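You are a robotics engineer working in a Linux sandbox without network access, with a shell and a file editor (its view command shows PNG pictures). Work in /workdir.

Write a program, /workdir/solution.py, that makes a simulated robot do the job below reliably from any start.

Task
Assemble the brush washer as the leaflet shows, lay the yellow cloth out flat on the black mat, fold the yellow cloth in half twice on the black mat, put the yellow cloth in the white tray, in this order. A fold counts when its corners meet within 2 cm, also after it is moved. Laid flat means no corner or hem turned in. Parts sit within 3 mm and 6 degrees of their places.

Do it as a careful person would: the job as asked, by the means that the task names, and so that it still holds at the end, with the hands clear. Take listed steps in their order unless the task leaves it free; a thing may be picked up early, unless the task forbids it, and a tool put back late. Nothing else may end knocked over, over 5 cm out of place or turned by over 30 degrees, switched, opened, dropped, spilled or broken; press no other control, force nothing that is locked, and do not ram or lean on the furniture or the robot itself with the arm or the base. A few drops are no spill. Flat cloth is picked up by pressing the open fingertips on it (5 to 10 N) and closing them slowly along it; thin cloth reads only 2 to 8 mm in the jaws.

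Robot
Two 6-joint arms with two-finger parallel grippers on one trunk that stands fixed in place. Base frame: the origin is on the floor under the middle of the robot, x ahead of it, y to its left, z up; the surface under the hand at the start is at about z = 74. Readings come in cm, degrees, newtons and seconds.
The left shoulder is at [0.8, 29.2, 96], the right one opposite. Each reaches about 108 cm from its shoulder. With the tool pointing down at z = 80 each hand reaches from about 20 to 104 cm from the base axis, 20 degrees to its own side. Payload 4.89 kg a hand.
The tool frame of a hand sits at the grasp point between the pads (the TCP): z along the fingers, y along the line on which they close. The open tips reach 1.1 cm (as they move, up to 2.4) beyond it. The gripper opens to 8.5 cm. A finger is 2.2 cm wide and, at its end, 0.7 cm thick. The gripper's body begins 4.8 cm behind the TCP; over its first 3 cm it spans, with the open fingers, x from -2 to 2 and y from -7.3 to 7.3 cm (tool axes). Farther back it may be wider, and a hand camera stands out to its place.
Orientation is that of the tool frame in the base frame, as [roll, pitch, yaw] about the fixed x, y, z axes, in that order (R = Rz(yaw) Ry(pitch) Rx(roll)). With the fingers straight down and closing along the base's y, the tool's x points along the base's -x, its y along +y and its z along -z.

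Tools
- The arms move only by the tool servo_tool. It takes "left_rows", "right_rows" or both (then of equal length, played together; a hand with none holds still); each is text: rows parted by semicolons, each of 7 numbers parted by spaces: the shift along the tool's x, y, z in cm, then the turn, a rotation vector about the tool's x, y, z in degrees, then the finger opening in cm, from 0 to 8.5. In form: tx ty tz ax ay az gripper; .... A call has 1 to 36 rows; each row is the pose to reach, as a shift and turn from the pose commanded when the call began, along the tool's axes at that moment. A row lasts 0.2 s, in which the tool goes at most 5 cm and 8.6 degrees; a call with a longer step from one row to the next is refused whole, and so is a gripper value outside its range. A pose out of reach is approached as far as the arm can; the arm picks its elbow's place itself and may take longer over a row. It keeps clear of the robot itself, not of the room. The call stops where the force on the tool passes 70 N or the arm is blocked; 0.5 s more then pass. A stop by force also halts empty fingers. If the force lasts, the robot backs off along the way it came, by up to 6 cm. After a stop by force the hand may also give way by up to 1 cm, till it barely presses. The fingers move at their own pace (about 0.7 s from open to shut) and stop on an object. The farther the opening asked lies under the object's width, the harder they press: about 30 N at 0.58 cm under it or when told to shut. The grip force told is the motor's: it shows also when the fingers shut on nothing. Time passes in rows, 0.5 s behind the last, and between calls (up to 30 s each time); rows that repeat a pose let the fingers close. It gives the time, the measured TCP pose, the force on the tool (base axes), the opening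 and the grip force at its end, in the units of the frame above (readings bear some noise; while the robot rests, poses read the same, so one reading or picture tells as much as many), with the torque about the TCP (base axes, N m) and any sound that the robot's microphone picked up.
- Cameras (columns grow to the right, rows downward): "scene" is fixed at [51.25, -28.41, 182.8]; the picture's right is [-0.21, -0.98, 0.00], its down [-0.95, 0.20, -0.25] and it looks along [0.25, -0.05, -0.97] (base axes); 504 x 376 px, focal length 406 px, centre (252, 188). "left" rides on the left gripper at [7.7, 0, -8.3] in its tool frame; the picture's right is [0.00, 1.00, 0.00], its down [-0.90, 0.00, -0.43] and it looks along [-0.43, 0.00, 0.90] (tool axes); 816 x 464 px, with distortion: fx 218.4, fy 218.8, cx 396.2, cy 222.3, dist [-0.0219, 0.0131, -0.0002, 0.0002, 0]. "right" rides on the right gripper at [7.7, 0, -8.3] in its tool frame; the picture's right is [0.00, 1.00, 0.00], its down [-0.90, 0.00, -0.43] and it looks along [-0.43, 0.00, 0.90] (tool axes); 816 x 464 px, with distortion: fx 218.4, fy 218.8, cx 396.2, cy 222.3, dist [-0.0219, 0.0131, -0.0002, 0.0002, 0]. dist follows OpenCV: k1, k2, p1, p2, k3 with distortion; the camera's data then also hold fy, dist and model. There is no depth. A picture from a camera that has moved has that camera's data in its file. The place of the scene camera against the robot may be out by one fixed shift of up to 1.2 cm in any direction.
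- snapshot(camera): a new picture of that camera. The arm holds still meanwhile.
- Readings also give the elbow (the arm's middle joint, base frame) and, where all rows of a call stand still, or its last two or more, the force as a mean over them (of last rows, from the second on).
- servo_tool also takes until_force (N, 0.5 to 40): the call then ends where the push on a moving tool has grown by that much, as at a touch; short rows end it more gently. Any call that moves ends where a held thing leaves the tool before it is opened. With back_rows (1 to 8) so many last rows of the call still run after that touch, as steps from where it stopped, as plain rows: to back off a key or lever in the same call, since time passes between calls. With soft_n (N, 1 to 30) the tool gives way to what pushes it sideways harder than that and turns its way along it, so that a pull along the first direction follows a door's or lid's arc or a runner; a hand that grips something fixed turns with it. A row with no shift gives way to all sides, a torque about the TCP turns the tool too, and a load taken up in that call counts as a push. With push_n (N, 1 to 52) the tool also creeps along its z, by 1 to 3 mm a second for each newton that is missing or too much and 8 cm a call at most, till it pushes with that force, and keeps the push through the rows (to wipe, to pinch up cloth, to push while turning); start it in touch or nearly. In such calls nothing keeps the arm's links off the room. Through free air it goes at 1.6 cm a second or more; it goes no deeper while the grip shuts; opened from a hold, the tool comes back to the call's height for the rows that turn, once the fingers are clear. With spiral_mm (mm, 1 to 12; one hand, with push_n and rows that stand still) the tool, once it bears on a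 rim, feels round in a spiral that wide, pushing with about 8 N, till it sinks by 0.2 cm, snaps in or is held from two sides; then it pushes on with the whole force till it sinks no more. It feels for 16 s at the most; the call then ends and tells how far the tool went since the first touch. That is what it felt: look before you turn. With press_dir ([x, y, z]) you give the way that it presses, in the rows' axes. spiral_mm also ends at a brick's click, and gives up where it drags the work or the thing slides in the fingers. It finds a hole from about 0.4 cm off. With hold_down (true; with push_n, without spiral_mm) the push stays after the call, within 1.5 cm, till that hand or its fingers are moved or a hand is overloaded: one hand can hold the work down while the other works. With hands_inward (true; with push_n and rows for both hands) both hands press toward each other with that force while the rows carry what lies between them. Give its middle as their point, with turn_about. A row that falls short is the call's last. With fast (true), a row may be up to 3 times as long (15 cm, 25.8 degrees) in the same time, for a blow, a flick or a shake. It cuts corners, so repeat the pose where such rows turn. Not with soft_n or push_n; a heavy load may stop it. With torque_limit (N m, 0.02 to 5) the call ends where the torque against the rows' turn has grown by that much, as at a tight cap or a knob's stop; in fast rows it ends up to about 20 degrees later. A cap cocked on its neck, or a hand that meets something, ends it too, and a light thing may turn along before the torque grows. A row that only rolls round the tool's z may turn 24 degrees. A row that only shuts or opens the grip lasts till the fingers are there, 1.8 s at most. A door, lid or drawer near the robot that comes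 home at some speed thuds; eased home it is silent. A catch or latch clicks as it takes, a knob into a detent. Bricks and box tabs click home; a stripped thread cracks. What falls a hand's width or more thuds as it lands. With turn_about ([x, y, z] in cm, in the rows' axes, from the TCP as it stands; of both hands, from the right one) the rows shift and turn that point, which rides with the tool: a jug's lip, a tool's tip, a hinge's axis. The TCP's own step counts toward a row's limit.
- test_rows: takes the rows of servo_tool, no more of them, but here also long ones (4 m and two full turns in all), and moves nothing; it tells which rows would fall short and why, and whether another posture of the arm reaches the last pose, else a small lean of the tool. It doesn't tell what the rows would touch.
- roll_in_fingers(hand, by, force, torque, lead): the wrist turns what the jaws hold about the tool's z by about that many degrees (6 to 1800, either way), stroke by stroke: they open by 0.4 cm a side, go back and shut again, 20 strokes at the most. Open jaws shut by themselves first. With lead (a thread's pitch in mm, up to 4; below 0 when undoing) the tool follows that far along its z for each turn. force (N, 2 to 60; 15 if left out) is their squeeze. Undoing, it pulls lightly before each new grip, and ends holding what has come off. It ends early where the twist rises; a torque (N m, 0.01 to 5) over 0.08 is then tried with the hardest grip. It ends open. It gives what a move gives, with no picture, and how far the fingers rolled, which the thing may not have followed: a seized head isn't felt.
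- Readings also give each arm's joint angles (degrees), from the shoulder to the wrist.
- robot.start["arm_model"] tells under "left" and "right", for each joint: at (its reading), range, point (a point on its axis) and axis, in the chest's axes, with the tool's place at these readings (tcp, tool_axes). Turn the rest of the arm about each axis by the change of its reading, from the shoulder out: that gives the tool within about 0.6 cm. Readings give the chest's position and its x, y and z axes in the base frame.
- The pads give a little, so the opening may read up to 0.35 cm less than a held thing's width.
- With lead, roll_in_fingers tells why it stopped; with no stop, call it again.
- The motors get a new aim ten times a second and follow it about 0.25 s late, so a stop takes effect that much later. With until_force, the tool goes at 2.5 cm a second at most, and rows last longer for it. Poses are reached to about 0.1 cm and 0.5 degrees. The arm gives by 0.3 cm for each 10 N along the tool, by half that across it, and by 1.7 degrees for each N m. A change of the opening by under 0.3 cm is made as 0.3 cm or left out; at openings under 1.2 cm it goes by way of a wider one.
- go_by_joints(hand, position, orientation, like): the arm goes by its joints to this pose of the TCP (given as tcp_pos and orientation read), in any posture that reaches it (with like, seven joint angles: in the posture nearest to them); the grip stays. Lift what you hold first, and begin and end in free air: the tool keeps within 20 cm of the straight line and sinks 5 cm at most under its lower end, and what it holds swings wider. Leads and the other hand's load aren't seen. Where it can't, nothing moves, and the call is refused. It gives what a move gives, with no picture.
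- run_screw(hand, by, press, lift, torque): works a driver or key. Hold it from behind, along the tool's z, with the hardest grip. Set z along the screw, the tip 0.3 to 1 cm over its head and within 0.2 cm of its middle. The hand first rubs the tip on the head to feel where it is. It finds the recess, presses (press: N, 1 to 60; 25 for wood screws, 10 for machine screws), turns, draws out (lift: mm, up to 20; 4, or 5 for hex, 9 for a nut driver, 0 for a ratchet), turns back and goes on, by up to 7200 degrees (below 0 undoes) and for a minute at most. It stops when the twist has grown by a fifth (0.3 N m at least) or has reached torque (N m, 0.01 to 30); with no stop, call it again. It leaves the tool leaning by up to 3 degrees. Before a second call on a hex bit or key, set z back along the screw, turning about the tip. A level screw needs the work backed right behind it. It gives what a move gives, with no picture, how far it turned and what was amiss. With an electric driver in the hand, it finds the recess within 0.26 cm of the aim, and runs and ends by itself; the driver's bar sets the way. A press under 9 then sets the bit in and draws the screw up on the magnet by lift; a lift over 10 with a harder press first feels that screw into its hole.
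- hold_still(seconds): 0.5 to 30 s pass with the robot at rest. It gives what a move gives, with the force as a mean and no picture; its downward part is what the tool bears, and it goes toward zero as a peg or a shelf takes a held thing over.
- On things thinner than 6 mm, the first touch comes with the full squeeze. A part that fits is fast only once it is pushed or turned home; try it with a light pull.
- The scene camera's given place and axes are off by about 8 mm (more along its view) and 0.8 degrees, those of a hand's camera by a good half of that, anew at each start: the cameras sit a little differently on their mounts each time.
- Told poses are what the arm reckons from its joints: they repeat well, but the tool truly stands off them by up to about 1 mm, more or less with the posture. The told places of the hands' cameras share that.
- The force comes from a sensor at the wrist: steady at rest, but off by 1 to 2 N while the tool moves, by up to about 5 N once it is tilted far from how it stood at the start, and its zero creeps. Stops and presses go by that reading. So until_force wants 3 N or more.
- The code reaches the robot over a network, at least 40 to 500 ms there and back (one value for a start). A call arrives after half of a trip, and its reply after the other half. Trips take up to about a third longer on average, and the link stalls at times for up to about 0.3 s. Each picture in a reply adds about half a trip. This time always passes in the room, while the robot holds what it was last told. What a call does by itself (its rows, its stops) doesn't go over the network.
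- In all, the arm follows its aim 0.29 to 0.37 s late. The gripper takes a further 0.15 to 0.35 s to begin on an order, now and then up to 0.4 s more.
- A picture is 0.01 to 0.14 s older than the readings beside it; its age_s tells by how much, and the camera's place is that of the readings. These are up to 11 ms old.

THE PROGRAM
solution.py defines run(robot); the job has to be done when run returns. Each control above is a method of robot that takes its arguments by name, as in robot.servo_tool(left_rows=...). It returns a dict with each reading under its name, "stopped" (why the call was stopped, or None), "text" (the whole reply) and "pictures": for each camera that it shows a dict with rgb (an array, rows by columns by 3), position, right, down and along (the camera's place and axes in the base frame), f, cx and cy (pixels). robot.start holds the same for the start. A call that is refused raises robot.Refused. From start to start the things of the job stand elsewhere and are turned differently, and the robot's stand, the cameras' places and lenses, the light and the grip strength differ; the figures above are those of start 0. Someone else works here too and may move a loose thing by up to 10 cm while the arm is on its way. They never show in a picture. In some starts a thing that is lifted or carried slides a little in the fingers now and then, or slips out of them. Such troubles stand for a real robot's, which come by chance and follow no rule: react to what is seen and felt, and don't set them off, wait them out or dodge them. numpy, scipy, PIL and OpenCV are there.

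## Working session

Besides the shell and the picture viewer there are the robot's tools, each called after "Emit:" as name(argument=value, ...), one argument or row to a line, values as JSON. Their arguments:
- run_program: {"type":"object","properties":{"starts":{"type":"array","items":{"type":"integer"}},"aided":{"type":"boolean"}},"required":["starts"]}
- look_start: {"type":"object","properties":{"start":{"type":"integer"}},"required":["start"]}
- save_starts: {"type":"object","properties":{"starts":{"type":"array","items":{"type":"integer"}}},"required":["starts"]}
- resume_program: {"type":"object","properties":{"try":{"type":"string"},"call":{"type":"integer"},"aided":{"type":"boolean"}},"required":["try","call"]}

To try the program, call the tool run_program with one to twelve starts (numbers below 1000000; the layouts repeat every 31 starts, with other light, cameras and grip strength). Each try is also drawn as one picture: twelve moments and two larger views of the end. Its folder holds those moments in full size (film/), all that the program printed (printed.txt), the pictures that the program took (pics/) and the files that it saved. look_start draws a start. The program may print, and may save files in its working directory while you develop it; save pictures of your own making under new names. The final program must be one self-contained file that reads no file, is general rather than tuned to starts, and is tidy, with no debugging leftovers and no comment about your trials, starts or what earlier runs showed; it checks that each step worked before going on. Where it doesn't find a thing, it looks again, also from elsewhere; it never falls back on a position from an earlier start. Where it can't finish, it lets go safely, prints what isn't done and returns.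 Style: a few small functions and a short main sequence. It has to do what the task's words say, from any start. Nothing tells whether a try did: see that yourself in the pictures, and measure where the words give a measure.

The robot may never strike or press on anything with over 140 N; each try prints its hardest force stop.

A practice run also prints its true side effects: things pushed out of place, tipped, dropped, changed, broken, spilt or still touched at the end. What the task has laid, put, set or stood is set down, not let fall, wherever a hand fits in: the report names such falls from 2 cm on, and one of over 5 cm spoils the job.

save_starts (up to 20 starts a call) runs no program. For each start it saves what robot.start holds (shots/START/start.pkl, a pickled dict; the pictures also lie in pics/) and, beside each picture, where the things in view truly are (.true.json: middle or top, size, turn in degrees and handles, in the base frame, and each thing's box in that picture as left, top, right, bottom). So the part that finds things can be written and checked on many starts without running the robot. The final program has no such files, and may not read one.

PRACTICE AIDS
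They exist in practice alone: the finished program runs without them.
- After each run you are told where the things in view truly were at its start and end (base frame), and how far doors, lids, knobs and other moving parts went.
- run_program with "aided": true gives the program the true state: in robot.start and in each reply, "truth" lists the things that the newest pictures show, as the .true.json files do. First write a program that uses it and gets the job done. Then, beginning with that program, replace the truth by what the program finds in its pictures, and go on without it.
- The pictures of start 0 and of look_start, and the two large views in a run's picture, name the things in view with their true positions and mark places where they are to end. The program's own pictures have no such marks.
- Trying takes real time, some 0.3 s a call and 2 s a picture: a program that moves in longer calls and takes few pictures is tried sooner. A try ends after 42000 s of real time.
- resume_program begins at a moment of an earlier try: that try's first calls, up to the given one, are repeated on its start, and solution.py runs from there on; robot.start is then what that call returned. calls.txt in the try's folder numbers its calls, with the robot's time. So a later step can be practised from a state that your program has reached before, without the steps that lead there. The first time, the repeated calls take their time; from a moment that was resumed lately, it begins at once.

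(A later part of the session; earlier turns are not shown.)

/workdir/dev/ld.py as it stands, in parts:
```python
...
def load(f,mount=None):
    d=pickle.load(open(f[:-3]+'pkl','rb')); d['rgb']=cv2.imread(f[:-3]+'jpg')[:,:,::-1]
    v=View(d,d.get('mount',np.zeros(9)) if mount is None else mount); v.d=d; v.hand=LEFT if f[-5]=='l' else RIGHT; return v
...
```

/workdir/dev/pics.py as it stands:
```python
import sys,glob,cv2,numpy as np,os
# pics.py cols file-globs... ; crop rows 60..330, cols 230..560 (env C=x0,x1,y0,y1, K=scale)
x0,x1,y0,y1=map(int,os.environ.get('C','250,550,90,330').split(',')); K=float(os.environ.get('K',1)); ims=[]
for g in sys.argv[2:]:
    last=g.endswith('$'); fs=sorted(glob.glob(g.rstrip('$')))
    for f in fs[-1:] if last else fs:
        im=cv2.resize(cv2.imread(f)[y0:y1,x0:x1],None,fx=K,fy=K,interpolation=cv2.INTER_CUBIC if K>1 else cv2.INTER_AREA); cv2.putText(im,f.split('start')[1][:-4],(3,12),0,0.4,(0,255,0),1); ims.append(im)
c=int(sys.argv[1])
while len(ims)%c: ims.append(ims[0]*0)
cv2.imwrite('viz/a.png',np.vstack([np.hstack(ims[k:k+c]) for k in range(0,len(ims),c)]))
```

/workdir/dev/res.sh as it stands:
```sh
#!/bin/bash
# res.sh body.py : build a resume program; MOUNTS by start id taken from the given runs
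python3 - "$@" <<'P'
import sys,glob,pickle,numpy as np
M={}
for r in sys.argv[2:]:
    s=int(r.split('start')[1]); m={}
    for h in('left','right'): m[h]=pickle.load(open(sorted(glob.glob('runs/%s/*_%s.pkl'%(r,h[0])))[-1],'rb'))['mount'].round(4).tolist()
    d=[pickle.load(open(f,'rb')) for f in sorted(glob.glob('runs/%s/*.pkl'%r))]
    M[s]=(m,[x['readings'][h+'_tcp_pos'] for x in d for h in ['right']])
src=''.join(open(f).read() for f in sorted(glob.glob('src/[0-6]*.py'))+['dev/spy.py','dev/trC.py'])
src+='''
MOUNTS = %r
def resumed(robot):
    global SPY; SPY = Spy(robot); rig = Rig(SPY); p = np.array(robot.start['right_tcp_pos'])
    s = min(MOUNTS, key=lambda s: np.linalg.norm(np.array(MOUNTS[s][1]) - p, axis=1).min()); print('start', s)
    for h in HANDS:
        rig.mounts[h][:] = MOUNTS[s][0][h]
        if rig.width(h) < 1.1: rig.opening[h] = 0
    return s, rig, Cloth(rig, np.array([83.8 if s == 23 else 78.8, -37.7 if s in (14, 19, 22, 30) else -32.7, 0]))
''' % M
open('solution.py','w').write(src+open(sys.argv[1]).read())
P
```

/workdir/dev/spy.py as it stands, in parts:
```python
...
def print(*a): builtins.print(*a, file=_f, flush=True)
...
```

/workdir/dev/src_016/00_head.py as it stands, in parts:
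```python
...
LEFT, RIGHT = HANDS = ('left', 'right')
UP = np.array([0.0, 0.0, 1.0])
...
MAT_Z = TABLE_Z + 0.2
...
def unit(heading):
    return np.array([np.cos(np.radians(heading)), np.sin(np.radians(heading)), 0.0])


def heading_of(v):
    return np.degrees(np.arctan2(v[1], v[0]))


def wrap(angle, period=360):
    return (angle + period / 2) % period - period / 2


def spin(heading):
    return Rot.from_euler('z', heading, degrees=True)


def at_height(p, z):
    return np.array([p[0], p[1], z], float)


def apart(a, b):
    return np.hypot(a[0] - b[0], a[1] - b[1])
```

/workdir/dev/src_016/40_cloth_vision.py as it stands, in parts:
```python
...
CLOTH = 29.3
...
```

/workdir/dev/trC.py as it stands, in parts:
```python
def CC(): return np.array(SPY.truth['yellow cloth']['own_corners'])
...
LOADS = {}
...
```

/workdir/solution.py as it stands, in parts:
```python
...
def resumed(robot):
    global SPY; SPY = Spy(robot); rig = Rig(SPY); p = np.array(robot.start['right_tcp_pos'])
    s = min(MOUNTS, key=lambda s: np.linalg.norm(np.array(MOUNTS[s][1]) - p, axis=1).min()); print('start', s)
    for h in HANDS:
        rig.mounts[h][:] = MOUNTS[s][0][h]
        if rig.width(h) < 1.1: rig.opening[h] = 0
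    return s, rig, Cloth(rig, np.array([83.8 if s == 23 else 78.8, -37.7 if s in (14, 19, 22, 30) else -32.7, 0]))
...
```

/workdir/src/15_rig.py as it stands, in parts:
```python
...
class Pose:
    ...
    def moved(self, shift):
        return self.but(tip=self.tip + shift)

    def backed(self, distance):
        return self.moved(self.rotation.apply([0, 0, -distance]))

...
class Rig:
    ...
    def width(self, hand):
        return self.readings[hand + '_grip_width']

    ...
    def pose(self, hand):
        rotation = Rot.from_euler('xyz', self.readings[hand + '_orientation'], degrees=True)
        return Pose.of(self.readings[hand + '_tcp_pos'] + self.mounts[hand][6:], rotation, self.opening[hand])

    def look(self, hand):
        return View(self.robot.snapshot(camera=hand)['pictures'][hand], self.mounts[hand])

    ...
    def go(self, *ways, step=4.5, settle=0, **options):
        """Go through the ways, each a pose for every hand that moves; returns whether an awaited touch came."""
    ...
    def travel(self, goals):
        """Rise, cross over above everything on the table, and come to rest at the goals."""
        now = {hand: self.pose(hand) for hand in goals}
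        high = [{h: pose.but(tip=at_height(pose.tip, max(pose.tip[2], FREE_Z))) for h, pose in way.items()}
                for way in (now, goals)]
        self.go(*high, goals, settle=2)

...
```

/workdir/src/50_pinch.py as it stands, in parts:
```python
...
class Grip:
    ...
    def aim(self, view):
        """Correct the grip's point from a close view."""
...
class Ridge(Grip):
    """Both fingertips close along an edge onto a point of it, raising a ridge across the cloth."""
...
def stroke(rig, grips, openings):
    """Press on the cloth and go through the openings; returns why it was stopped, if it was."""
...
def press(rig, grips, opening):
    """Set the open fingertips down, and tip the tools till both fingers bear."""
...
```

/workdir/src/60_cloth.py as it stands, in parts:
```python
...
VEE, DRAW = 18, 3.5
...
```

```bash
cd /workdir; cat > dev/r3.py <<'P'
def show(tag): print(tag, 'slack %.1f' % (CLOTH - np.ptp(CC()[:, 1])), (CC() - (0, 0, MAT_Z)).round(1).tolist())
def run(robot):
    s, rig, cloth = resumed(robot)
    try:
        now = rig.pose(RIGHT); axis = now.heading - 180; a = unit(axis); C = at_height(now.tip + 1.5 * a, MAT_Z)
        hem = Ridge(LEFT, C + (3 - CLOTH / 2) * a, axis, 180, 2, VEE); SPY.tag = 'draw'
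        rig.travel({LEFT: hem.pose(7).backed(7)})
        for d, h in ((0.5, 3), (2, 4), (3.5, 5), (5, 5.5), (6.5, 6)):
            rig.go({RIGHT: now.moved(d * a + h * UP)}, step=0.7); rig.look(LEFT); show('%.1f %.1f' % (d, h))
        rig.go({RIGHT: now.moved(6.5 * a + 2 * UP)}, step=0.7); rig.look(LEFT); show('lowered')
    except Failed as e: print('GAVE UP', e)
    except Exception: print('CRASH', traceback.format_exc()[-400:])
P
bash dev/res.sh dev/r3.py 017_start3 016_start13 017_start10
```

```text
(no output)
```

Emit:
resume_program(
  try="016_start13",
  call=119,
  aided=true,
)

```text
start 13: the program ran to its end; ended at 248 s after 13 calls; force stops 0; side effects: wiping cloth is still touched; picture: runs/021_start13/film.png
truly, at the start (base frame, cm): brush washer base middle [71.6, 2.9, 75.1], turned 167.0 degrees; rinsing tank middle [95.8, 2.1, 76.2], turned -77.0 degrees; scrubbing plate middle [79.7, -6.2, 76.9], turned -69.0 degrees; notched brush rest middle [83.2, 1.7, 76.0], turned -48.0 degrees; yellow cloth middle [77.7, -30.5, 75.8], its own corners [[77.1, -28.9, 74.3], [84.1, -30.0, 74.3], [72.6, -41.5, 74.3], [65.3, -22.8, 74.3]], 33% lying open; black mat top [78.8, -32.7, 74.2], turned -90.0 degrees; white tray top [73.1, -67.8, 74.4], turned -82.0 degrees; white tray middle [73.1, -67.8, 75.0], turned -82.0 degrees
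truly, at the end (base frame, cm): brush washer base middle [71.6, 2.9, 75.1], turned 167.0 degrees; rinsing tank middle [95.8, 2.1, 76.2], turned -77.0 degrees; scrubbing plate middle [79.7, -6.2, 76.9], turned -69.0 degrees; notched brush rest middle [83.2, 1.7, 76.0], turned -48.0 degrees; yellow cloth middle [75.3, -29.3, 75.2], its own corners [[67.1, -20.0, 75.0], [68.5, -38.1, 75.5], [67.9, -40.3, 74.3], [67.0, -19.7, 74.8]], 36% lying open; black mat top [78.8, -32.7, 74.2], turned -90.0 degrees; white tray top [73.1, -67.8, 74.4], turned -82.0 degrees; brush washer leaflet middle [114.0, -18.1, 87.3], turned -86.0 degrees; white tray middle [73.1, -67.8, 75.0], turned -82.0 degrees
```

```bash
cd /workdir; r=$(ls -d runs/*_start13 | tail -1); cat $r/log.txt; C=200,600,100,340 python3 dev/pics.py 3 "$r/*draw*.jpg"
```

```text
start 13
0.5 3.0 slack 0.7 [[63.0, -15.7, 0.6], [63.8, -41.7, 1.3], [63.6, -43.8, 0.1], [62.9, -15.2, 0.7]]
2.0 4.0 slack 2.9 [[63.9, -16.9, 0.6], [64.9, -40.7, 1.3], [64.6, -42.8, 0.1], [63.8, -16.4, 0.7]]
3.5 5.0 slack 5.0 [[65.0, -18.1, 0.6], [66.0, -39.7, 1.3], [65.6, -41.9, 0.1], [64.9, -17.6, 0.7]]
5.0 5.5 slack 6.7 [[66.0, -19.0, 0.6], [67.1, -38.9, 1.3], [66.7, -41.1, 0.1], [65.8, -18.5, 0.7]]
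6.5 6.0 slack 8.6 [[67.2, -20.1, 0.6], [68.5, -38.2, 1.3], [67.9, -40.3, 0.1], [67.0, -19.6, 0.7]]
lowered slack 8.7 [[67.1, -20.0, 0.8], [68.5, -38.1, 1.3], [67.9, -40.3, 0.1], [67.0, -19.7, 0.6]]
```

View /workdir/viz/a.png

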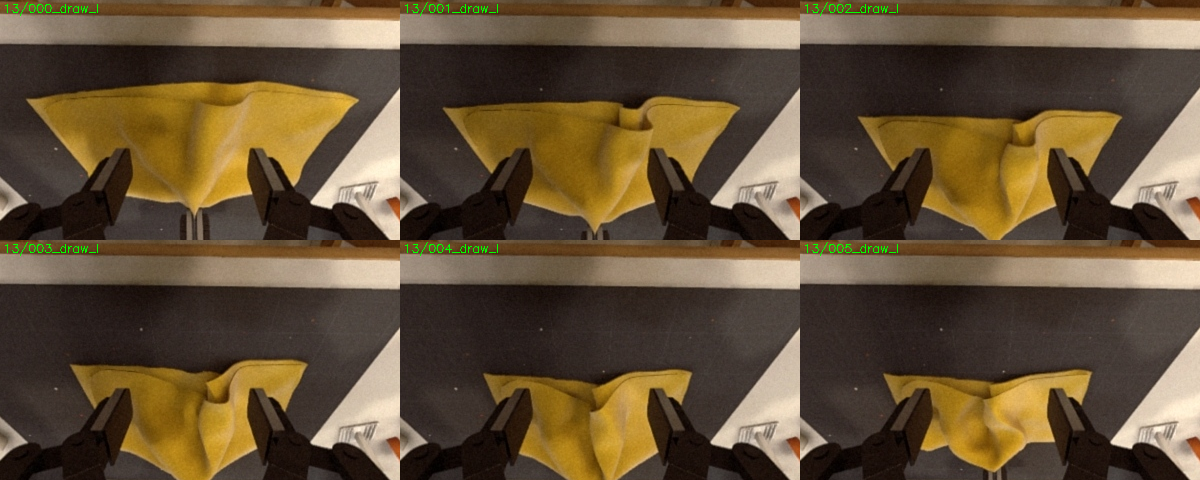

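```bash
cd /workdir; cat > dev/r4.py <<'P'
def show(tag): print(tag, 'slack %.1f' % (CLOTH - np.ptp(CC()[:, 1])), (CC() - (0, 0, MAT_Z)).round(1).tolist())
def run(robot):
    s, rig, cloth = resumed(robot)
    try:
        now = rig.pose(RIGHT); axis = now.heading - 180; a = unit(axis); C = at_height(now.tip + 1.5 * a, MAT_Z); SPY.tag = 'draw'
        fold = Ridge(RIGHT, C, axis + 180, 180, 2, VEE)
        hem = Ridge(LEFT, C + (3 - CLOTH / 2) * a, axis, 180, 2, VEE)
        rig.go({RIGHT: fold.pose(0, 0.4), LEFT: hem.pose(7).backed(16)})
        stroke(rig, {RIGHT: fold}, [0] * 4); stroke(rig, {RIGHT: fold}, np.arange(1.3, 5.5, 0.4))
        rig.go({RIGHT: fold.pose(4).backed(6), LEFT: hem.pose(7).backed(7)}, settle=2); rig.look(LEFT); show('undone')
        fold.inset = 0.8; fold.aim(rig.look(RIGHT)); print((fold.point - C).round(2))
        press(rig, {RIGHT: fold}, 4); stroke(rig, {RIGHT: fold}, [*np.arange(3.6, 1.15, -0.4), 0, 0, 0]); print('w', rig.width(RIGHT), LOADS); rig.look(LEFT); show('pinched')
        for d, h in ((0, 1.5), (2.5, 2.5), (5, 3)):
            rig.go({RIGHT: fold.pose(0, h).moved(d * a)}, step=0.7); rig.look(LEFT); show('%.1f %.1f w%.2f' % (d, h, rig.width(RIGHT)))
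    except Failed as e: print('GAVE UP', e)
    except Exception: print('CRASH', traceback.format_exc()[-400:])
P
bash dev/res.sh dev/r4.py 017_start3 016_start13 017_start10
```

```text
(no output)
```

Emit:
resume_program(
  try="016_start13",
  call=119,
  aided=true,
)

```text
start 13: the program ran to its end; ended at 262 s after 17 calls; force stops 0; side effects: wiping cloth is still touched; picture: runs/022_start13/film.png
truly, at the start (base frame, cm): brush washer base middle [71.6, 2.9, 75.1], turned 167.0 degrees; rinsing tank middle [95.8, 2.1, 76.2], turned -77.0 degrees; scrubbing plate middle [79.7, -6.2, 76.9], turned -69.0 degrees; notched brush rest middle [83.2, 1.7, 76.0], turned -48.0 degrees; yellow cloth middle [77.7, -30.5, 75.8], its own corners [[77.1, -28.9, 74.3], [84.1, -30.0, 74.3], [72.6, -41.5, 74.3], [65.3, -22.8, 74.3]], 33% lying open; black mat top [78.8, -32.7, 74.2], turned -90.0 degrees; white tray top [73.1, -67.8, 74.4], turned -82.0 degrees; white tray middle [73.1, -67.8, 75.0], turned -82.0 degrees
truly, at the end (base frame, cm): brush washer base middle [71.6, 2.9, 75.1], turned 167.0 degrees; rinsing tank middle [95.8, 2.1, 76.2], turned -77.0 degrees; scrubbing plate middle [79.7, -6.2, 76.9], turned -69.0 degrees; notched brush rest middle [83.2, 1.7, 76.0], turned -48.0 degrees; yellow cloth middle [72.7, -29.0, 75.2], its own corners [[64.8, -18.1, 75.0], [65.7, -39.5, 75.6], [65.2, -40.9, 74.3], [64.8, -18.2, 74.8]], 42% lying open; black mat top [78.8, -32.7, 74.2], turned -90.0 degrees; white tray top [73.1, -67.8, 74.4], turned -82.0 degrees; brush washer leaflet middle [114.0, -18.1, 87.3], turned -86.0 degrees; white tray middle [73.1, -67.8, 75.0], turned -82.0 degrees
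```

```bash
cd /workdir; r=$(ls -d runs/*_start13 | tail -1); cat $r/log.txt; C=200,600,100,340 python3 dev/pics.py 3 "$r/*draw*.jpg"
```

```text
start 13
undone slack -0.5 [[62.3, -14.6, 0.8], [63.0, -42.8, 1.5], [62.9, -44.4, 0.1], [62.3, -14.8, 0.6]]
[0.47 0.   0.31]
w 0.4 {'right': ['0.00:-0.5']}
pinched slack -0.3 [[62.3, -14.7, 0.8], [63.6, -42.8, 1.5], [63.4, -44.3, 0.1], [62.3, -14.9, 0.6]]
0.0 1.5 w0.35 slack -0.3 [[62.3, -14.7, 0.8], [63.6, -42.8, 1.5], [63.4, -44.3, 0.1], [62.3, -14.9, 0.6]]
2.5 2.5 w0.35 slack 3.2 [[63.3, -16.5, 0.8], [64.3, -41.1, 1.4], [64.0, -42.6, 0.1], [63.3, -16.6, 0.6]]
5.0 3.0 w0.35 slack 6.5 [[64.8, -18.1, 0.8], [65.7, -39.5, 1.4], [65.2, -40.9, 0.1], [64.8, -18.2, 0.6]]
```

View /workdir/viz/a.png

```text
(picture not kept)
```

```bash
cd /workdir; ls -d runs/02*; cat dev/r4.py
```

```text
runs/020_start13
runs/021_start13
runs/022_start13
def show(tag): print(tag, 'slack %.1f' % (CLOTH - np.ptp(CC()[:, 1])), (CC() - (0, 0, MAT_Z)).round(1).tolist())
def run(robot):
    s, rig, cloth = resumed(robot)
    try:
        now = rig.pose(RIGHT); axis = now.heading - 180; a = unit(axis); C = at_height(now.tip + 1.5 * a, MAT_Z); SPY.tag = 'draw'
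        fold = Ridge(RIGHT, C, axis + 180, 180, 2, VEE)
        hem = Ridge(LEFT, C + (3 - CLOTH / 2) * a, axis, 180, 2, VEE)
        rig.go({RIGHT: fold.pose(0, 0.4), LEFT: hem.pose(7).backed(16)})
        stroke(rig, {RIGHT: fold}, [0] * 4); stroke(rig, {RIGHT: fold}, np.arange(1.3, 5.5, 0.4))
        rig.go({RIGHT: fold.pose(4).backed(6), LEFT: hem.pose(7).backed(7)}, settle=2); rig.look(LEFT); show('undone')
        fold.inset = 0.8; fold.aim(rig.look(RIGHT)); print((fold.point - C).round(2))
        press(rig, {RIGHT: fold}, 4); stroke(rig, {RIGHT: fold}, [*np.arange(3.6, 1.15, -0.4), 0, 0, 0]); print('w', rig.width(RIGHT), LOADS); rig.look(LEFT); show('pinched')
        for d, h in ((0, 1.5), (2.5, 2.5), (5, 3)):
            rig.go({RIGHT: fold.pose(0, h).moved(d * a)}, step=0.7); rig.look(LEFT); show('%.1f %.1f w%.2f' % (d, h, rig.width(RIGHT)))
    except Failed as e: print('GAVE UP', e)
    except Exception: print('CRASH', traceback.format_exc()[-400:])
```

```bash
cd /workdir; cat runs/01[0-7]_start*/log.txt | grep -o "STOP.*" | sed -E 's/#[0-9]+//; s/[0-9.]+/N/g' | sort | uniq -c | sort -rn | head; python3 - <<'P'
import glob,pickle,numpy as np
exec(''.join(open(f).read() for f in sorted(glob.glob('src/[0-6]*.py'))))
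np.set_printoptions(precision=1,suppress=True,linewidth=200)
for d in sorted(glob.glob('runs/017_start*')):
    p=pickle.load(open(sorted(glob.glob(d+'/*.pkl'))[-1],'rb')); t=p['truth'].get('white tray')
    if not t: continue
    C=np.array(p['cloth']['own_corners']); r=spin(-wrap(t['yaw'],90))
    print(d, wrap(t['yaw'],90), np.array(t['centre']), r.apply(C-t['centre']).round(1).tolist(), r.apply(np.array(p['cloth']['centre'])-t['centre']))
P
cat src/20_parts_vision.py | sed -n 1,138p
```

```text
     17 STOP  stopped in row N (right hand): the held thing left the tool; the commanded pose is now the measured one
     14 STOP  stopped in row N (left hand): the held thing left the tool; the commanded pose is now the measured one
      2 STOP  stopped in row N (left hand): the force on the tool passed its limit at N N (the readings are from after the 
runs/017_start10 3.0 [ 82.2 -67.7  75. ] [[-6.7, 5.1, 0.5], [-7.8, 6.0, -0.5], [-2.2, 10.2, -0.3], [-6.8, 4.2, 0.4]] [ 0.9 -0.2 -0.1]
runs/017_start13 8.0 [ 73.1 -67.8  75. ] [[-9.3, 4.4, 0.1], [-8.1, 5.7, -0.5], [-7.8, 6.6, -0.1], [-6.9, 5.9, 0.8]] [-0.8 -0.7 -0.2]
runs/017_start14 0.0 [ 72.1 -73.2  75. ] [[-8.9, 4.9, 0.1], [-8.0, 5.4, -0.1], [-6.2, 6.3, -0.5], [-6.6, 5.1, 0.2]] [-0.5 -1.3 -0.1]
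runs/017_start2 -6.0 [ 81.1 -69.1  75. ] [[-2.4, 9.3, 2.2], [-2.5, 8.9, 0.7], [-2.6, 9.6, 0.1], [-1.5, 10.1, -0.2]] [ 2.2  1.1 -0.2]
runs/017_start20 -2.0 [ 80.7 -66.8  75. ] [[6.8, 7.7, 0.5], [7.0, 8.6, -0.5], [7.8, 7.8, -0.3], [6.9, 6.6, 0.8]] [ 0.2  1.1 -0.2]
runs/017_start21 14.0 [ 79.6 -68.9  75. ] [[-7.8, 6.9, -0.5], [-5.0, 9.5, -0.5], [-4.3, 7.8, -0.3], [-2.6, 7.3, 0.6]] [ 0.5  0.1 -0.2]
runs/017_start24 7.0 [ 81.8 -70.2  75. ] [[-5.0, 8.6, -0.1], [-4.8, 8.5, -0.3], [-4.3, 8.7, -0.5], [-4.5, 8.4, 0.3]] [ 0.9  0.4 -0.2]
runs/017_start25 -3.0 [ 79.3 -70.5  75. ] [[-8.7, 4.7, 1.2], [-8.9, 5.0, -0.5], [-9.4, 4.3, -0.5], [-8.0, 2.8, 0.2]] [-1.3 -1.3 -0.2]
runs/017_start3 0.0 [ 77.  -70.5  75. ] [[-9.7, 1.3, -0.3], [-6.3, 5.2, -0.5], [-3.7, 8.3, -0.5], [-9.8, 2.7, 0.1]] [ 0.  -1.5 -0.1]
runs/017_start30 -14.0 [ 77.1 -74.4  75. ] [[7.7, 7.6, 0.1], [7.4, 7.6, 0.3], [7.3, 7.7, 1.0], [6.0, 8.4, 0.3]] [ 0.4  1.1 -0.1]
runs/017_start4 7.0 [ 81.1 -68.4  75. ] [[-6.9, 8.7, -0.3], [-8.4, 7.7, 0.0], [-8.3, 6.2, 1.4], [-7.9, 7.4, -0.1]] [-1.4  0.3 -0.2]
runs/017_start6 6.0 [ 78.5 -69.9  75. ] [[-20.7, 25.8, -2.8], [5.8, 23.6, 0.9], [-3.2, 47.8, -0.6], [-18.1, 54.3, -4.9]] [-7.3 39.  -0.9]


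# ---------------------------------------------------------------- finding the washer's parts

def lightness(rgb):
    return np.log(rgb.mean(-1) + 10)


def tealness(rgb):
    return np.clip((rgb[..., 1] - rgb[..., 0]) / (rgb[..., 1] + 20), 0, 0.3)


def orangeness(rgb):
    return np.clip((rgb[..., 0] - 1.5 * rgb[..., 1]) / (rgb[..., 0] + 20), 0, 0.2)


class Part:
    """A rigid part made of boxes (x0, x1, y0, y1, z0, z1) about the middle of its foot.

    `pattern` holds the patches (x0, x1, y0, y1, value) that `shade` shows on the plane at height `face`.
    """

    def __init__(self, name, boxes, shade, face, pattern, symmetry):
        self.name, self.shade, self.face, self.pattern, self.symmetry = name, shade, face, pattern, symmetry
        self.boxes = np.array(boxes, float).reshape(-1, 3, 2)
        self.size = np.ptp(self.boxes, axis=(0, 2))
        points, along = [], []
        for box, k, sides in itertools.product(self.boxes, range(3), itertools.product((0, 1), repeat=2)):
            a, b = np.eye(3)[[(k + 1) % 3, (k + 2) % 3]]
            start = a * box[(k + 1) % 3, sides[0]] + b * box[(k + 2) % 3, sides[1]]
            p = start + np.arange(box[k, 0] + 0.2, box[k, 1] - 0.1, 0.3)[:, None] * np.eye(3)[k]
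            filled = sum(self.distance(p + 0.01 * (i * a + j * b)) <= 0 for i in (-1, 1) for j in (-1, 1))
            points += list(p[filled % 2 == 1])
            along += [np.eye(3)[k]] * int((filled % 2).sum())
        self.edges, self.along = np.array(points), np.array(along)

    def distance(self, points):
        out = np.maximum(self.boxes[..., 0] - points[:, None], points[:, None] - self.boxes[..., 1])
        return np.linalg.norm(np.maximum(out, 0), axis=2).min(1)

    def hides(self, points, eye):
        """Which points the part hides from the eye; both in the part's own frame."""
        t = (self.boxes[None] - points[:, None, :, None]) / (eye - points + 1e-9)[:, None, :, None]
        enter, leave = np.maximum(t.min(3).max(2), 0.004), t.max(3).min(2)
        return (leave > enter + 0.001).any(1)


BASE = Part('base', [(-5.5, 5.5, -3.4, 3.4, 0, 1), (-5.5, 5.5, -3.4, -2.73, 1, 2.2), (-5.5, 5.5, 2.73, 3.4, 1, 2.2),
                     (-5.5, -4.73, -2.73, 2.73, 1, 2.2), (0.73, 2.6, -2.73, 2.73, 1, 2.2),
                     (4.06, 5.5, -2.73, 2.73, 1, 2.2)], lightness, 2.2,
            [(-5.8, 5.8, -3.7, 3.7, 0.5), (-5.5, 5.5, -3.4, 3.4, 0), (-4.7, 0.7, -2.7, 2.7, -0.7),
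             (-4, 0, -2, 2, -0.3), (2.6, 4.1, -2.7, 2.7, -0.8)], 360)
TANK = Part('tank', [(-2.7, 2.7, -2.7, 2.7, 0, 0.3), (-2.7, 2.7, -2.7, -2.4, 0.3, 4.4), (-2.7, 2.7, 2.4, 2.7, 0.3, 4.4),
                     (-2.7, -2.4, -2.4, 2.4, 0.3, 4.4), (2.4, 2.7, -2.4, 2.4, 0.3, 4.4)], tealness, 4.4,
            [(-3.5, 3.5, -3.5, 3.5, 0), (-2.7, 2.7, -2.7, 2.7, 1)], 90)
PLATE = Part('plate', [(-2.3, 2.3, -2.3, 2.3, 0, 0.45), (-0.3, 0.3, -0.8, 0.8, 0.45, 5.8), (-1.95, -0.8, -2, 2, 0.45, 0.5),
                       (0.8, 1.95, -2, 2, 0.45, 0.5)], lightness, 0.5,
             [(-3, 3, -3, 3, -0.2), (-2.3, 2.3, -2.3, 2.3, 0), (-2, 2, -2.1, 2.1, -1), (-0.8, 0.8, -2.1, 2.1, 0),
              (-0.8, 0.8, -0.9, 0.9, -0.7)], 180)
REST = Part('rest', [(-0.7, 0.7, -2.7, 2.7, 0, 3.3)] + [(-0.7, 0.7, y - 0.35, y + 0.35, 3.3, 4.1)
                                                        for y in (-2.35, -0.78, 0.78, 2.35)], orangeness, 3.6,
            [(-1.8, 1.8, -3.6, 3.6, 0), (-0.7, 0.7, -2.7, 2.7, 1)], 180)
PARTS = (BASE, TANK, PLATE, REST)
TRAY = Part('tray', [(-11, 11, y - 0.2, y + 0.2, 0, 2) for y in (-10.8, 10.8)]
            + [(x - 0.2, x + 0.2, -10.6, 10.6, 0, 2) for x in (-10.8, 10.8)], lightness, 2.0,
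            [(-11, 11, -11, 11, 1), (-10.55, 10.55, -10.55, 10.55, -0.6), (-9.9, 9.9, -9.9, 9.9, np.nan)], 90)


def match_pattern(part, views, low, high, foot=TABLE_Z):
    """The best places of the part's pattern between two corners, each as (match, position, heading)."""
    plan = Plan(np.array(low[:2]) - 5, np.array(high[:2]) + 5, foot + part.face, 0.15)
    maps = [(part.shade(rgb), seen) for rgb, seen in map(plan.draw, views)]
    count = sum(seen.astype(np.float32) for _, seen in maps)
    if part.shade is lightness:
        blur = lambda m: cv2.GaussianBlur(m.astype(np.float32), (0, 0), 25)
        maps = [(m - blur(m * seen) / (blur(seen) + 1e-3), seen) for m, seen in maps]
    image = (sum(m * seen for m, seen in maps) / np.maximum(count, 1)).astype(np.float32)
    allowed = (count > 0) & (plan.points[..., :2] >= low[:2]).all(2) & (plan.points[..., :2] <= high[:2]).all(2)
    n = int(np.hypot(*part.pattern[0][1:4:2]) / plan.cell)
    x, y = np.mgrid[-n:n + 1, -n:n + 1] * plan.cell
    turns, matches = range(0, part.symmetry, 5), []
    for turn in turns:
        (c, s, _), pattern = unit(turn), np.full(x.shape, np.nan, np.float32)
        u, v = c * x + s * y, c * y - s * x
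        for x0, x1, y0, y1, value in part.pattern:
            pattern[(u > x0) & (u < x1) & (v > y0) & (v < y1)] = value
        window = np.isfinite(pattern) / np.isfinite(pattern).sum()
        pattern = np.nan_to_num((pattern - np.nanmean(pattern)) / np.nanstd(pattern))
        spread = cv2.filter2D(image ** 2, -1, window) - cv2.filter2D(image, -1, window) ** 2
        matches.append(cv2.filter2D(image, -1, pattern * window) / np.sqrt(np.maximum(spread, 0) + 0.02 ** 2))
    best, which = np.max(matches, 0) * allowed, np.argmax(matches, 0)
    tops = np.argwhere((best == cv2.dilate(best, np.ones((11, 11)))) & (best > 0.3))
    return sorted(((best[i, j], at_height(plan.points[i, j], foot), turns[which[i, j]]) for i, j in tops),
                  key=lambda top: -top[0])[:12]


def fit_edges(part, views, position, rotation, span, others=()):
    """Shift and turn the part till its edges lie on edges in the views: (support, position, rotation)."""
    grid = np.array(list(itertools.product(np.linspace(-1, 1, 13), repeat=3)))
    for width in (span, span / 4):
        total, support = np.zeros(len(grid)), []
        for view in views:
            points = rotation.apply(part.edges) + position
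            shown = view.clear(view.pixels(points), 4)
            for thing, p, r in [(part, position, rotation), *others]:
                shown &= ~thing.hides(r.inv().apply(points - p), r.inv().apply(view.eye - p))
            if shown.sum() < 8:
                continue
            points = points[shown]
            uv, normals = view.normals(points, rotation.apply(part.along[shown]))
            moves = [unit(0), unit(90), np.cross(UP, points - position) / 3]
            slope = np.array([((view.pixels(points + width * m) - uv) * normals).sum(1) for m in moves])
            offsets, rgb = view.profiles(uv, normals, 20)
            rgb = cv2.GaussianBlur(np.log(rgb + 15), (1, 3), 0)
            step = np.linalg.norm(rgb[:, 3:] - rgb[:, :-3], axis=2)
            strength = np.sqrt(step / (step + 0.5)).astype(np.float32)
            columns = (2 * (grid @ slope - offsets[0]) - 1.5).astype(np.float32)
            rows = np.broadcast_to(np.arange(len(uv), dtype=np.float32), columns.shape).copy()
            total += cv2.remap(strength, columns, rows, cv2.INTER_CUBIC, borderMode=cv2.BORDER_REPLICATE).sum(1)
            middle = strength.shape[1] // 2
            support += list(strength[:, middle - 1:middle + 1].mean(1) > np.median(strength, axis=1) * 1.3)
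        if not support:
            return 0, position, rotation
        change = grid[total.argmax()] * width
        position, rotation = position + at_height(change, 0), spin(np.degrees(change[2] / 3)) * rotation
    return np.mean(support), position, rotation


def find_part(part, views, low, high, others=()):
    """The standing part's likeliest pose between two corners: (confidence, position, rotation)."""
    found = [(0, None, None)]
    for match, position, turn in match_pattern(part, views, low, high):
        if all(thing.distance(r.inv().apply([position - p]))[0] > part.size[:2].min() / 2 for thing, p, r in others):
            support, position, rotation = fit_edges(part, views, position, spin(turn), 0.6, others)
            found.append((support * 0.7 + match * 0.3, position, rotation))
            if found[-1][0] > 0.8:
                break
    return max(found, key=lambda f: f[0])
```

```bash
cd /workdir; python3 - <<'P'
import glob,pickle,numpy as np
exec(''.join(open(f).read() for f in sorted(glob.glob('src/[0-6]*.py'))))
np.set_printoptions(precision=1,suppress=True,linewidth=200)
ST=[2,3,4,6,10,13,14,20,21,24,25,30]
for k,s in enumerate(ST):
    if s in(6,) or k%4==3: continue
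    d='runs/017_start%d'%s; inner=(3.3,4.6)[k//2%2]
    up=pickle.load(open(sorted(glob.glob(d+'/*_up_r.pkl'))[-1],'rb')); p=pickle.load(open(sorted(glob.glob(d+'/*.pkl'))[-1],'rb')); t=p['truth']['white tray']
    tray=at_height(t['centre'],0); turn=wrap(t['yaw'],90); start=at_height(up['tip'],0); tail0=at_height(np.mean(up['cloth']['own_corners'],0),0); fin=at_height(np.mean(p['cloth']['own_corners'],0),0)
    out=turn-45; end=tray+(10.3-inner)*unit(out); entry=end-24*unit(out-10); o=heading_of(start-tail0)
    pts=[start,start+2.5*unit(o),(start+entry)/2,entry,end-8*unit(out-5),end-2*unit(out),end]; res=[]
    for l in (10,14,18,24):
        h=o
        for a,b in zip(pts,pts[1:]):
            h=heading_of(b-a)+2*np.degrees(np.arctan(np.tan(np.radians(wrap(h-heading_of(b-a))/2))*np.exp(-apart(a,b)/l)))
        res.append(h-out)
    print(s,'home' if k%3 else 'edge','start dir %.0f'%o,'len %.1f -> %.1f'%(apart(start,tail0),apart(end,fin)),'obs %.0f'%(heading_of(end-fin)-out),np.array(res),'entry',entry[:2])
P
```

```text
2 edge start dir -53 len 16.1 -> 16.1 obs -18 [-10.3 -12.9 -14.4 -15.4] entry [ 73.9 -53.5]
3 home start dir -146 len 15.2 -> 15.5 obs 8 [-11.  -15.7 -20.9 -28.7] entry [ 68.2 -55.8]
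4 home start dir -132 len 15.4 -> 16.6 obs 1 [-11.5 -16.7 -22.  -29.6] entry [ 69.5 -54.1]
10 home start dir -135 len 15.1 -> 15.7 obs -1 [-10.6 -15.1 -19.8 -27. ] entry [ 72.6 -53.5]
13 home start dir -127 len 16.6 -> 16.8 obs 6 [-13.1 -19.5 -25.7 -33.9] entry [ 62.3 -54.5]
14 edge start dir -50 len 14.5 -> 14.9 obs 5 [-13.2 -18.1 -21.4 -23.8] entry [ 62.4 -57.6]
21 home start dir -128 len 16.2 -> 16.2 obs -7 [-12.6 -18.7 -24.8 -33.1] entry [ 67.5 -56.8]
24 edge start dir -54 len 16.3 -> 16.6 obs -10 [-12.2 -16.7 -19.9 -22.7] entry [ 71.3 -56.7]
25 home start dir -125 len 15.0 -> 15.2 obs 12 [-10.5 -14.4 -18.4 -24.2] entry [ 70.4 -54.4]
```

```bash
cd /workdir; python3 - <<'P'
import glob,pickle,numpy as np
for r in ('011','012','016','017'):
  for d in sorted(glob.glob('runs/%s_start*'%r)):
    last={}; ev=[]
    for f in sorted(glob.glob(d+'/*.pkl')):
        p=pickle.load(open(f,'rb'))
        for n,t in p.get('truth',{}).items():
            c=np.array(t['centre'])
            if n in last and np.linalg.norm(c-last[n])>1.5 and (n!='yellow cloth' or 'start' in f.split('/')[-1] or 'pinch' in f.split('/')[-1]) and not (r=='011' and n not in('white tray','yellow cloth')): ev.append('%s:%s %.1f'%(f.split('/')[-1][:-4],n.split()[-1],np.linalg.norm(c-last[n])))
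            last[n]=c
    if ev: print(d[5:],ev[:6])
P
cat dev/mock3.py; cat dev/trA.py
```

```text
016_start25 ['046_pinch_l:tank 6.8']
017_start6 ['048_up_l:tank 3.1']
exec(open('/workdir/dev/mock2.py').read().split("if __name__")[0])
import cv2
sil0=S.silhouette
def real(f,centre):
    d=pickle.load(open(f,'rb')); d['rgb']=cv2.imread(f[:-3]+'jpg')[:,:,::-1]; return sil0(S.View(d,d['mount']),centre,28)
for k in sys.argv[1:]:
    m=setup(k); mat=np.array(m.T['black mat']['top']); st={'n':0}
    if hasattr(S,'Washer'): S.Washer.assemble=lambda w:0
    def rect(x0,x1,y0,y1):
        c=np.array([[x0,y0,0],[x1,y0,0],[x1,y1,0],[x0,y1,0]],float)+mat; return np.vstack([np.linspace(c[i],c[(i+1)%4],300) for i in range(4)])
    F=sorted(glob.glob('/workdir/runs/011_start%s/*look_r.pkl'%k))
    sq=rect(-18.5,10.8,-10.3,19); cut=sq[(sq-mat)@S.unit(45)<19.6]
    seq=[real(f,mat+(-3,2,0)) for f in F[:2]]+[rect(-18,8,-7,18),cut,sq,rect(-17.5,-3,-11.8,17.5),rect(-18,-3.5,2,16.5),rect(-7,7,-43,-29)]
    def sil(view,centre,reach,z=0):
        if reach==28: st['n']+=1; st['P']=seq[min(st['n']-1,len(seq)-1)]
        if reach==9: return rect(-14,1,-9,14)
        return st['P']
    S.silhouette=sil; m.held=0.4; S.print('== start',k); S.run(m); S.print('time',round(m.t))
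trace(Washer, '__init__', lambda r, w, *a: [p.name for p in PARTS if p not in w.things])
trace(Washer, 'plan', lambda r, w, part, *a: (part.name, r[0][0], round(r[1].heading), round(np.linalg.norm(r[1].lean)), r[2]))
trace(Washer, 'pick', lambda r, w, part, hand, *a: (err(r), w.rig.width(hand)))
trace(Washer, 'search', lambda r, w, part, n: err(w.things[part]))
trace(Washer, 'relocate', lambda r, w, *a: err(w.things[BASE]))
TD = []
trace(Washer, 'touch_down', None); _td = Washer.touch_down
def _t(w, *a): TD.append(round(float(_td(w, *a)), 2)); return TD[-1]
Washer.touch_down = _t
trace(Washer, 'insert', lambda r, w, hand, thing, goal: 'rim-%.2f end-%.2f' % (TD[-2]-TD[-1], TD[-2]-w.bearing_height(hand)))
SUP = []; _rf = Washer.refit
def _r(w, *a): r = _rf(w, *a); SUP.append('%s%.2f' % (r[1][0].name[0], r[0])); return r
Washer.refit = _r
def _sup(): s = ' '.join(SUP); SUP.clear(); return s
trace(Washer, 'inspect', lambda r, w: err(w.things[BASE]) + ' ' + _sup())
```

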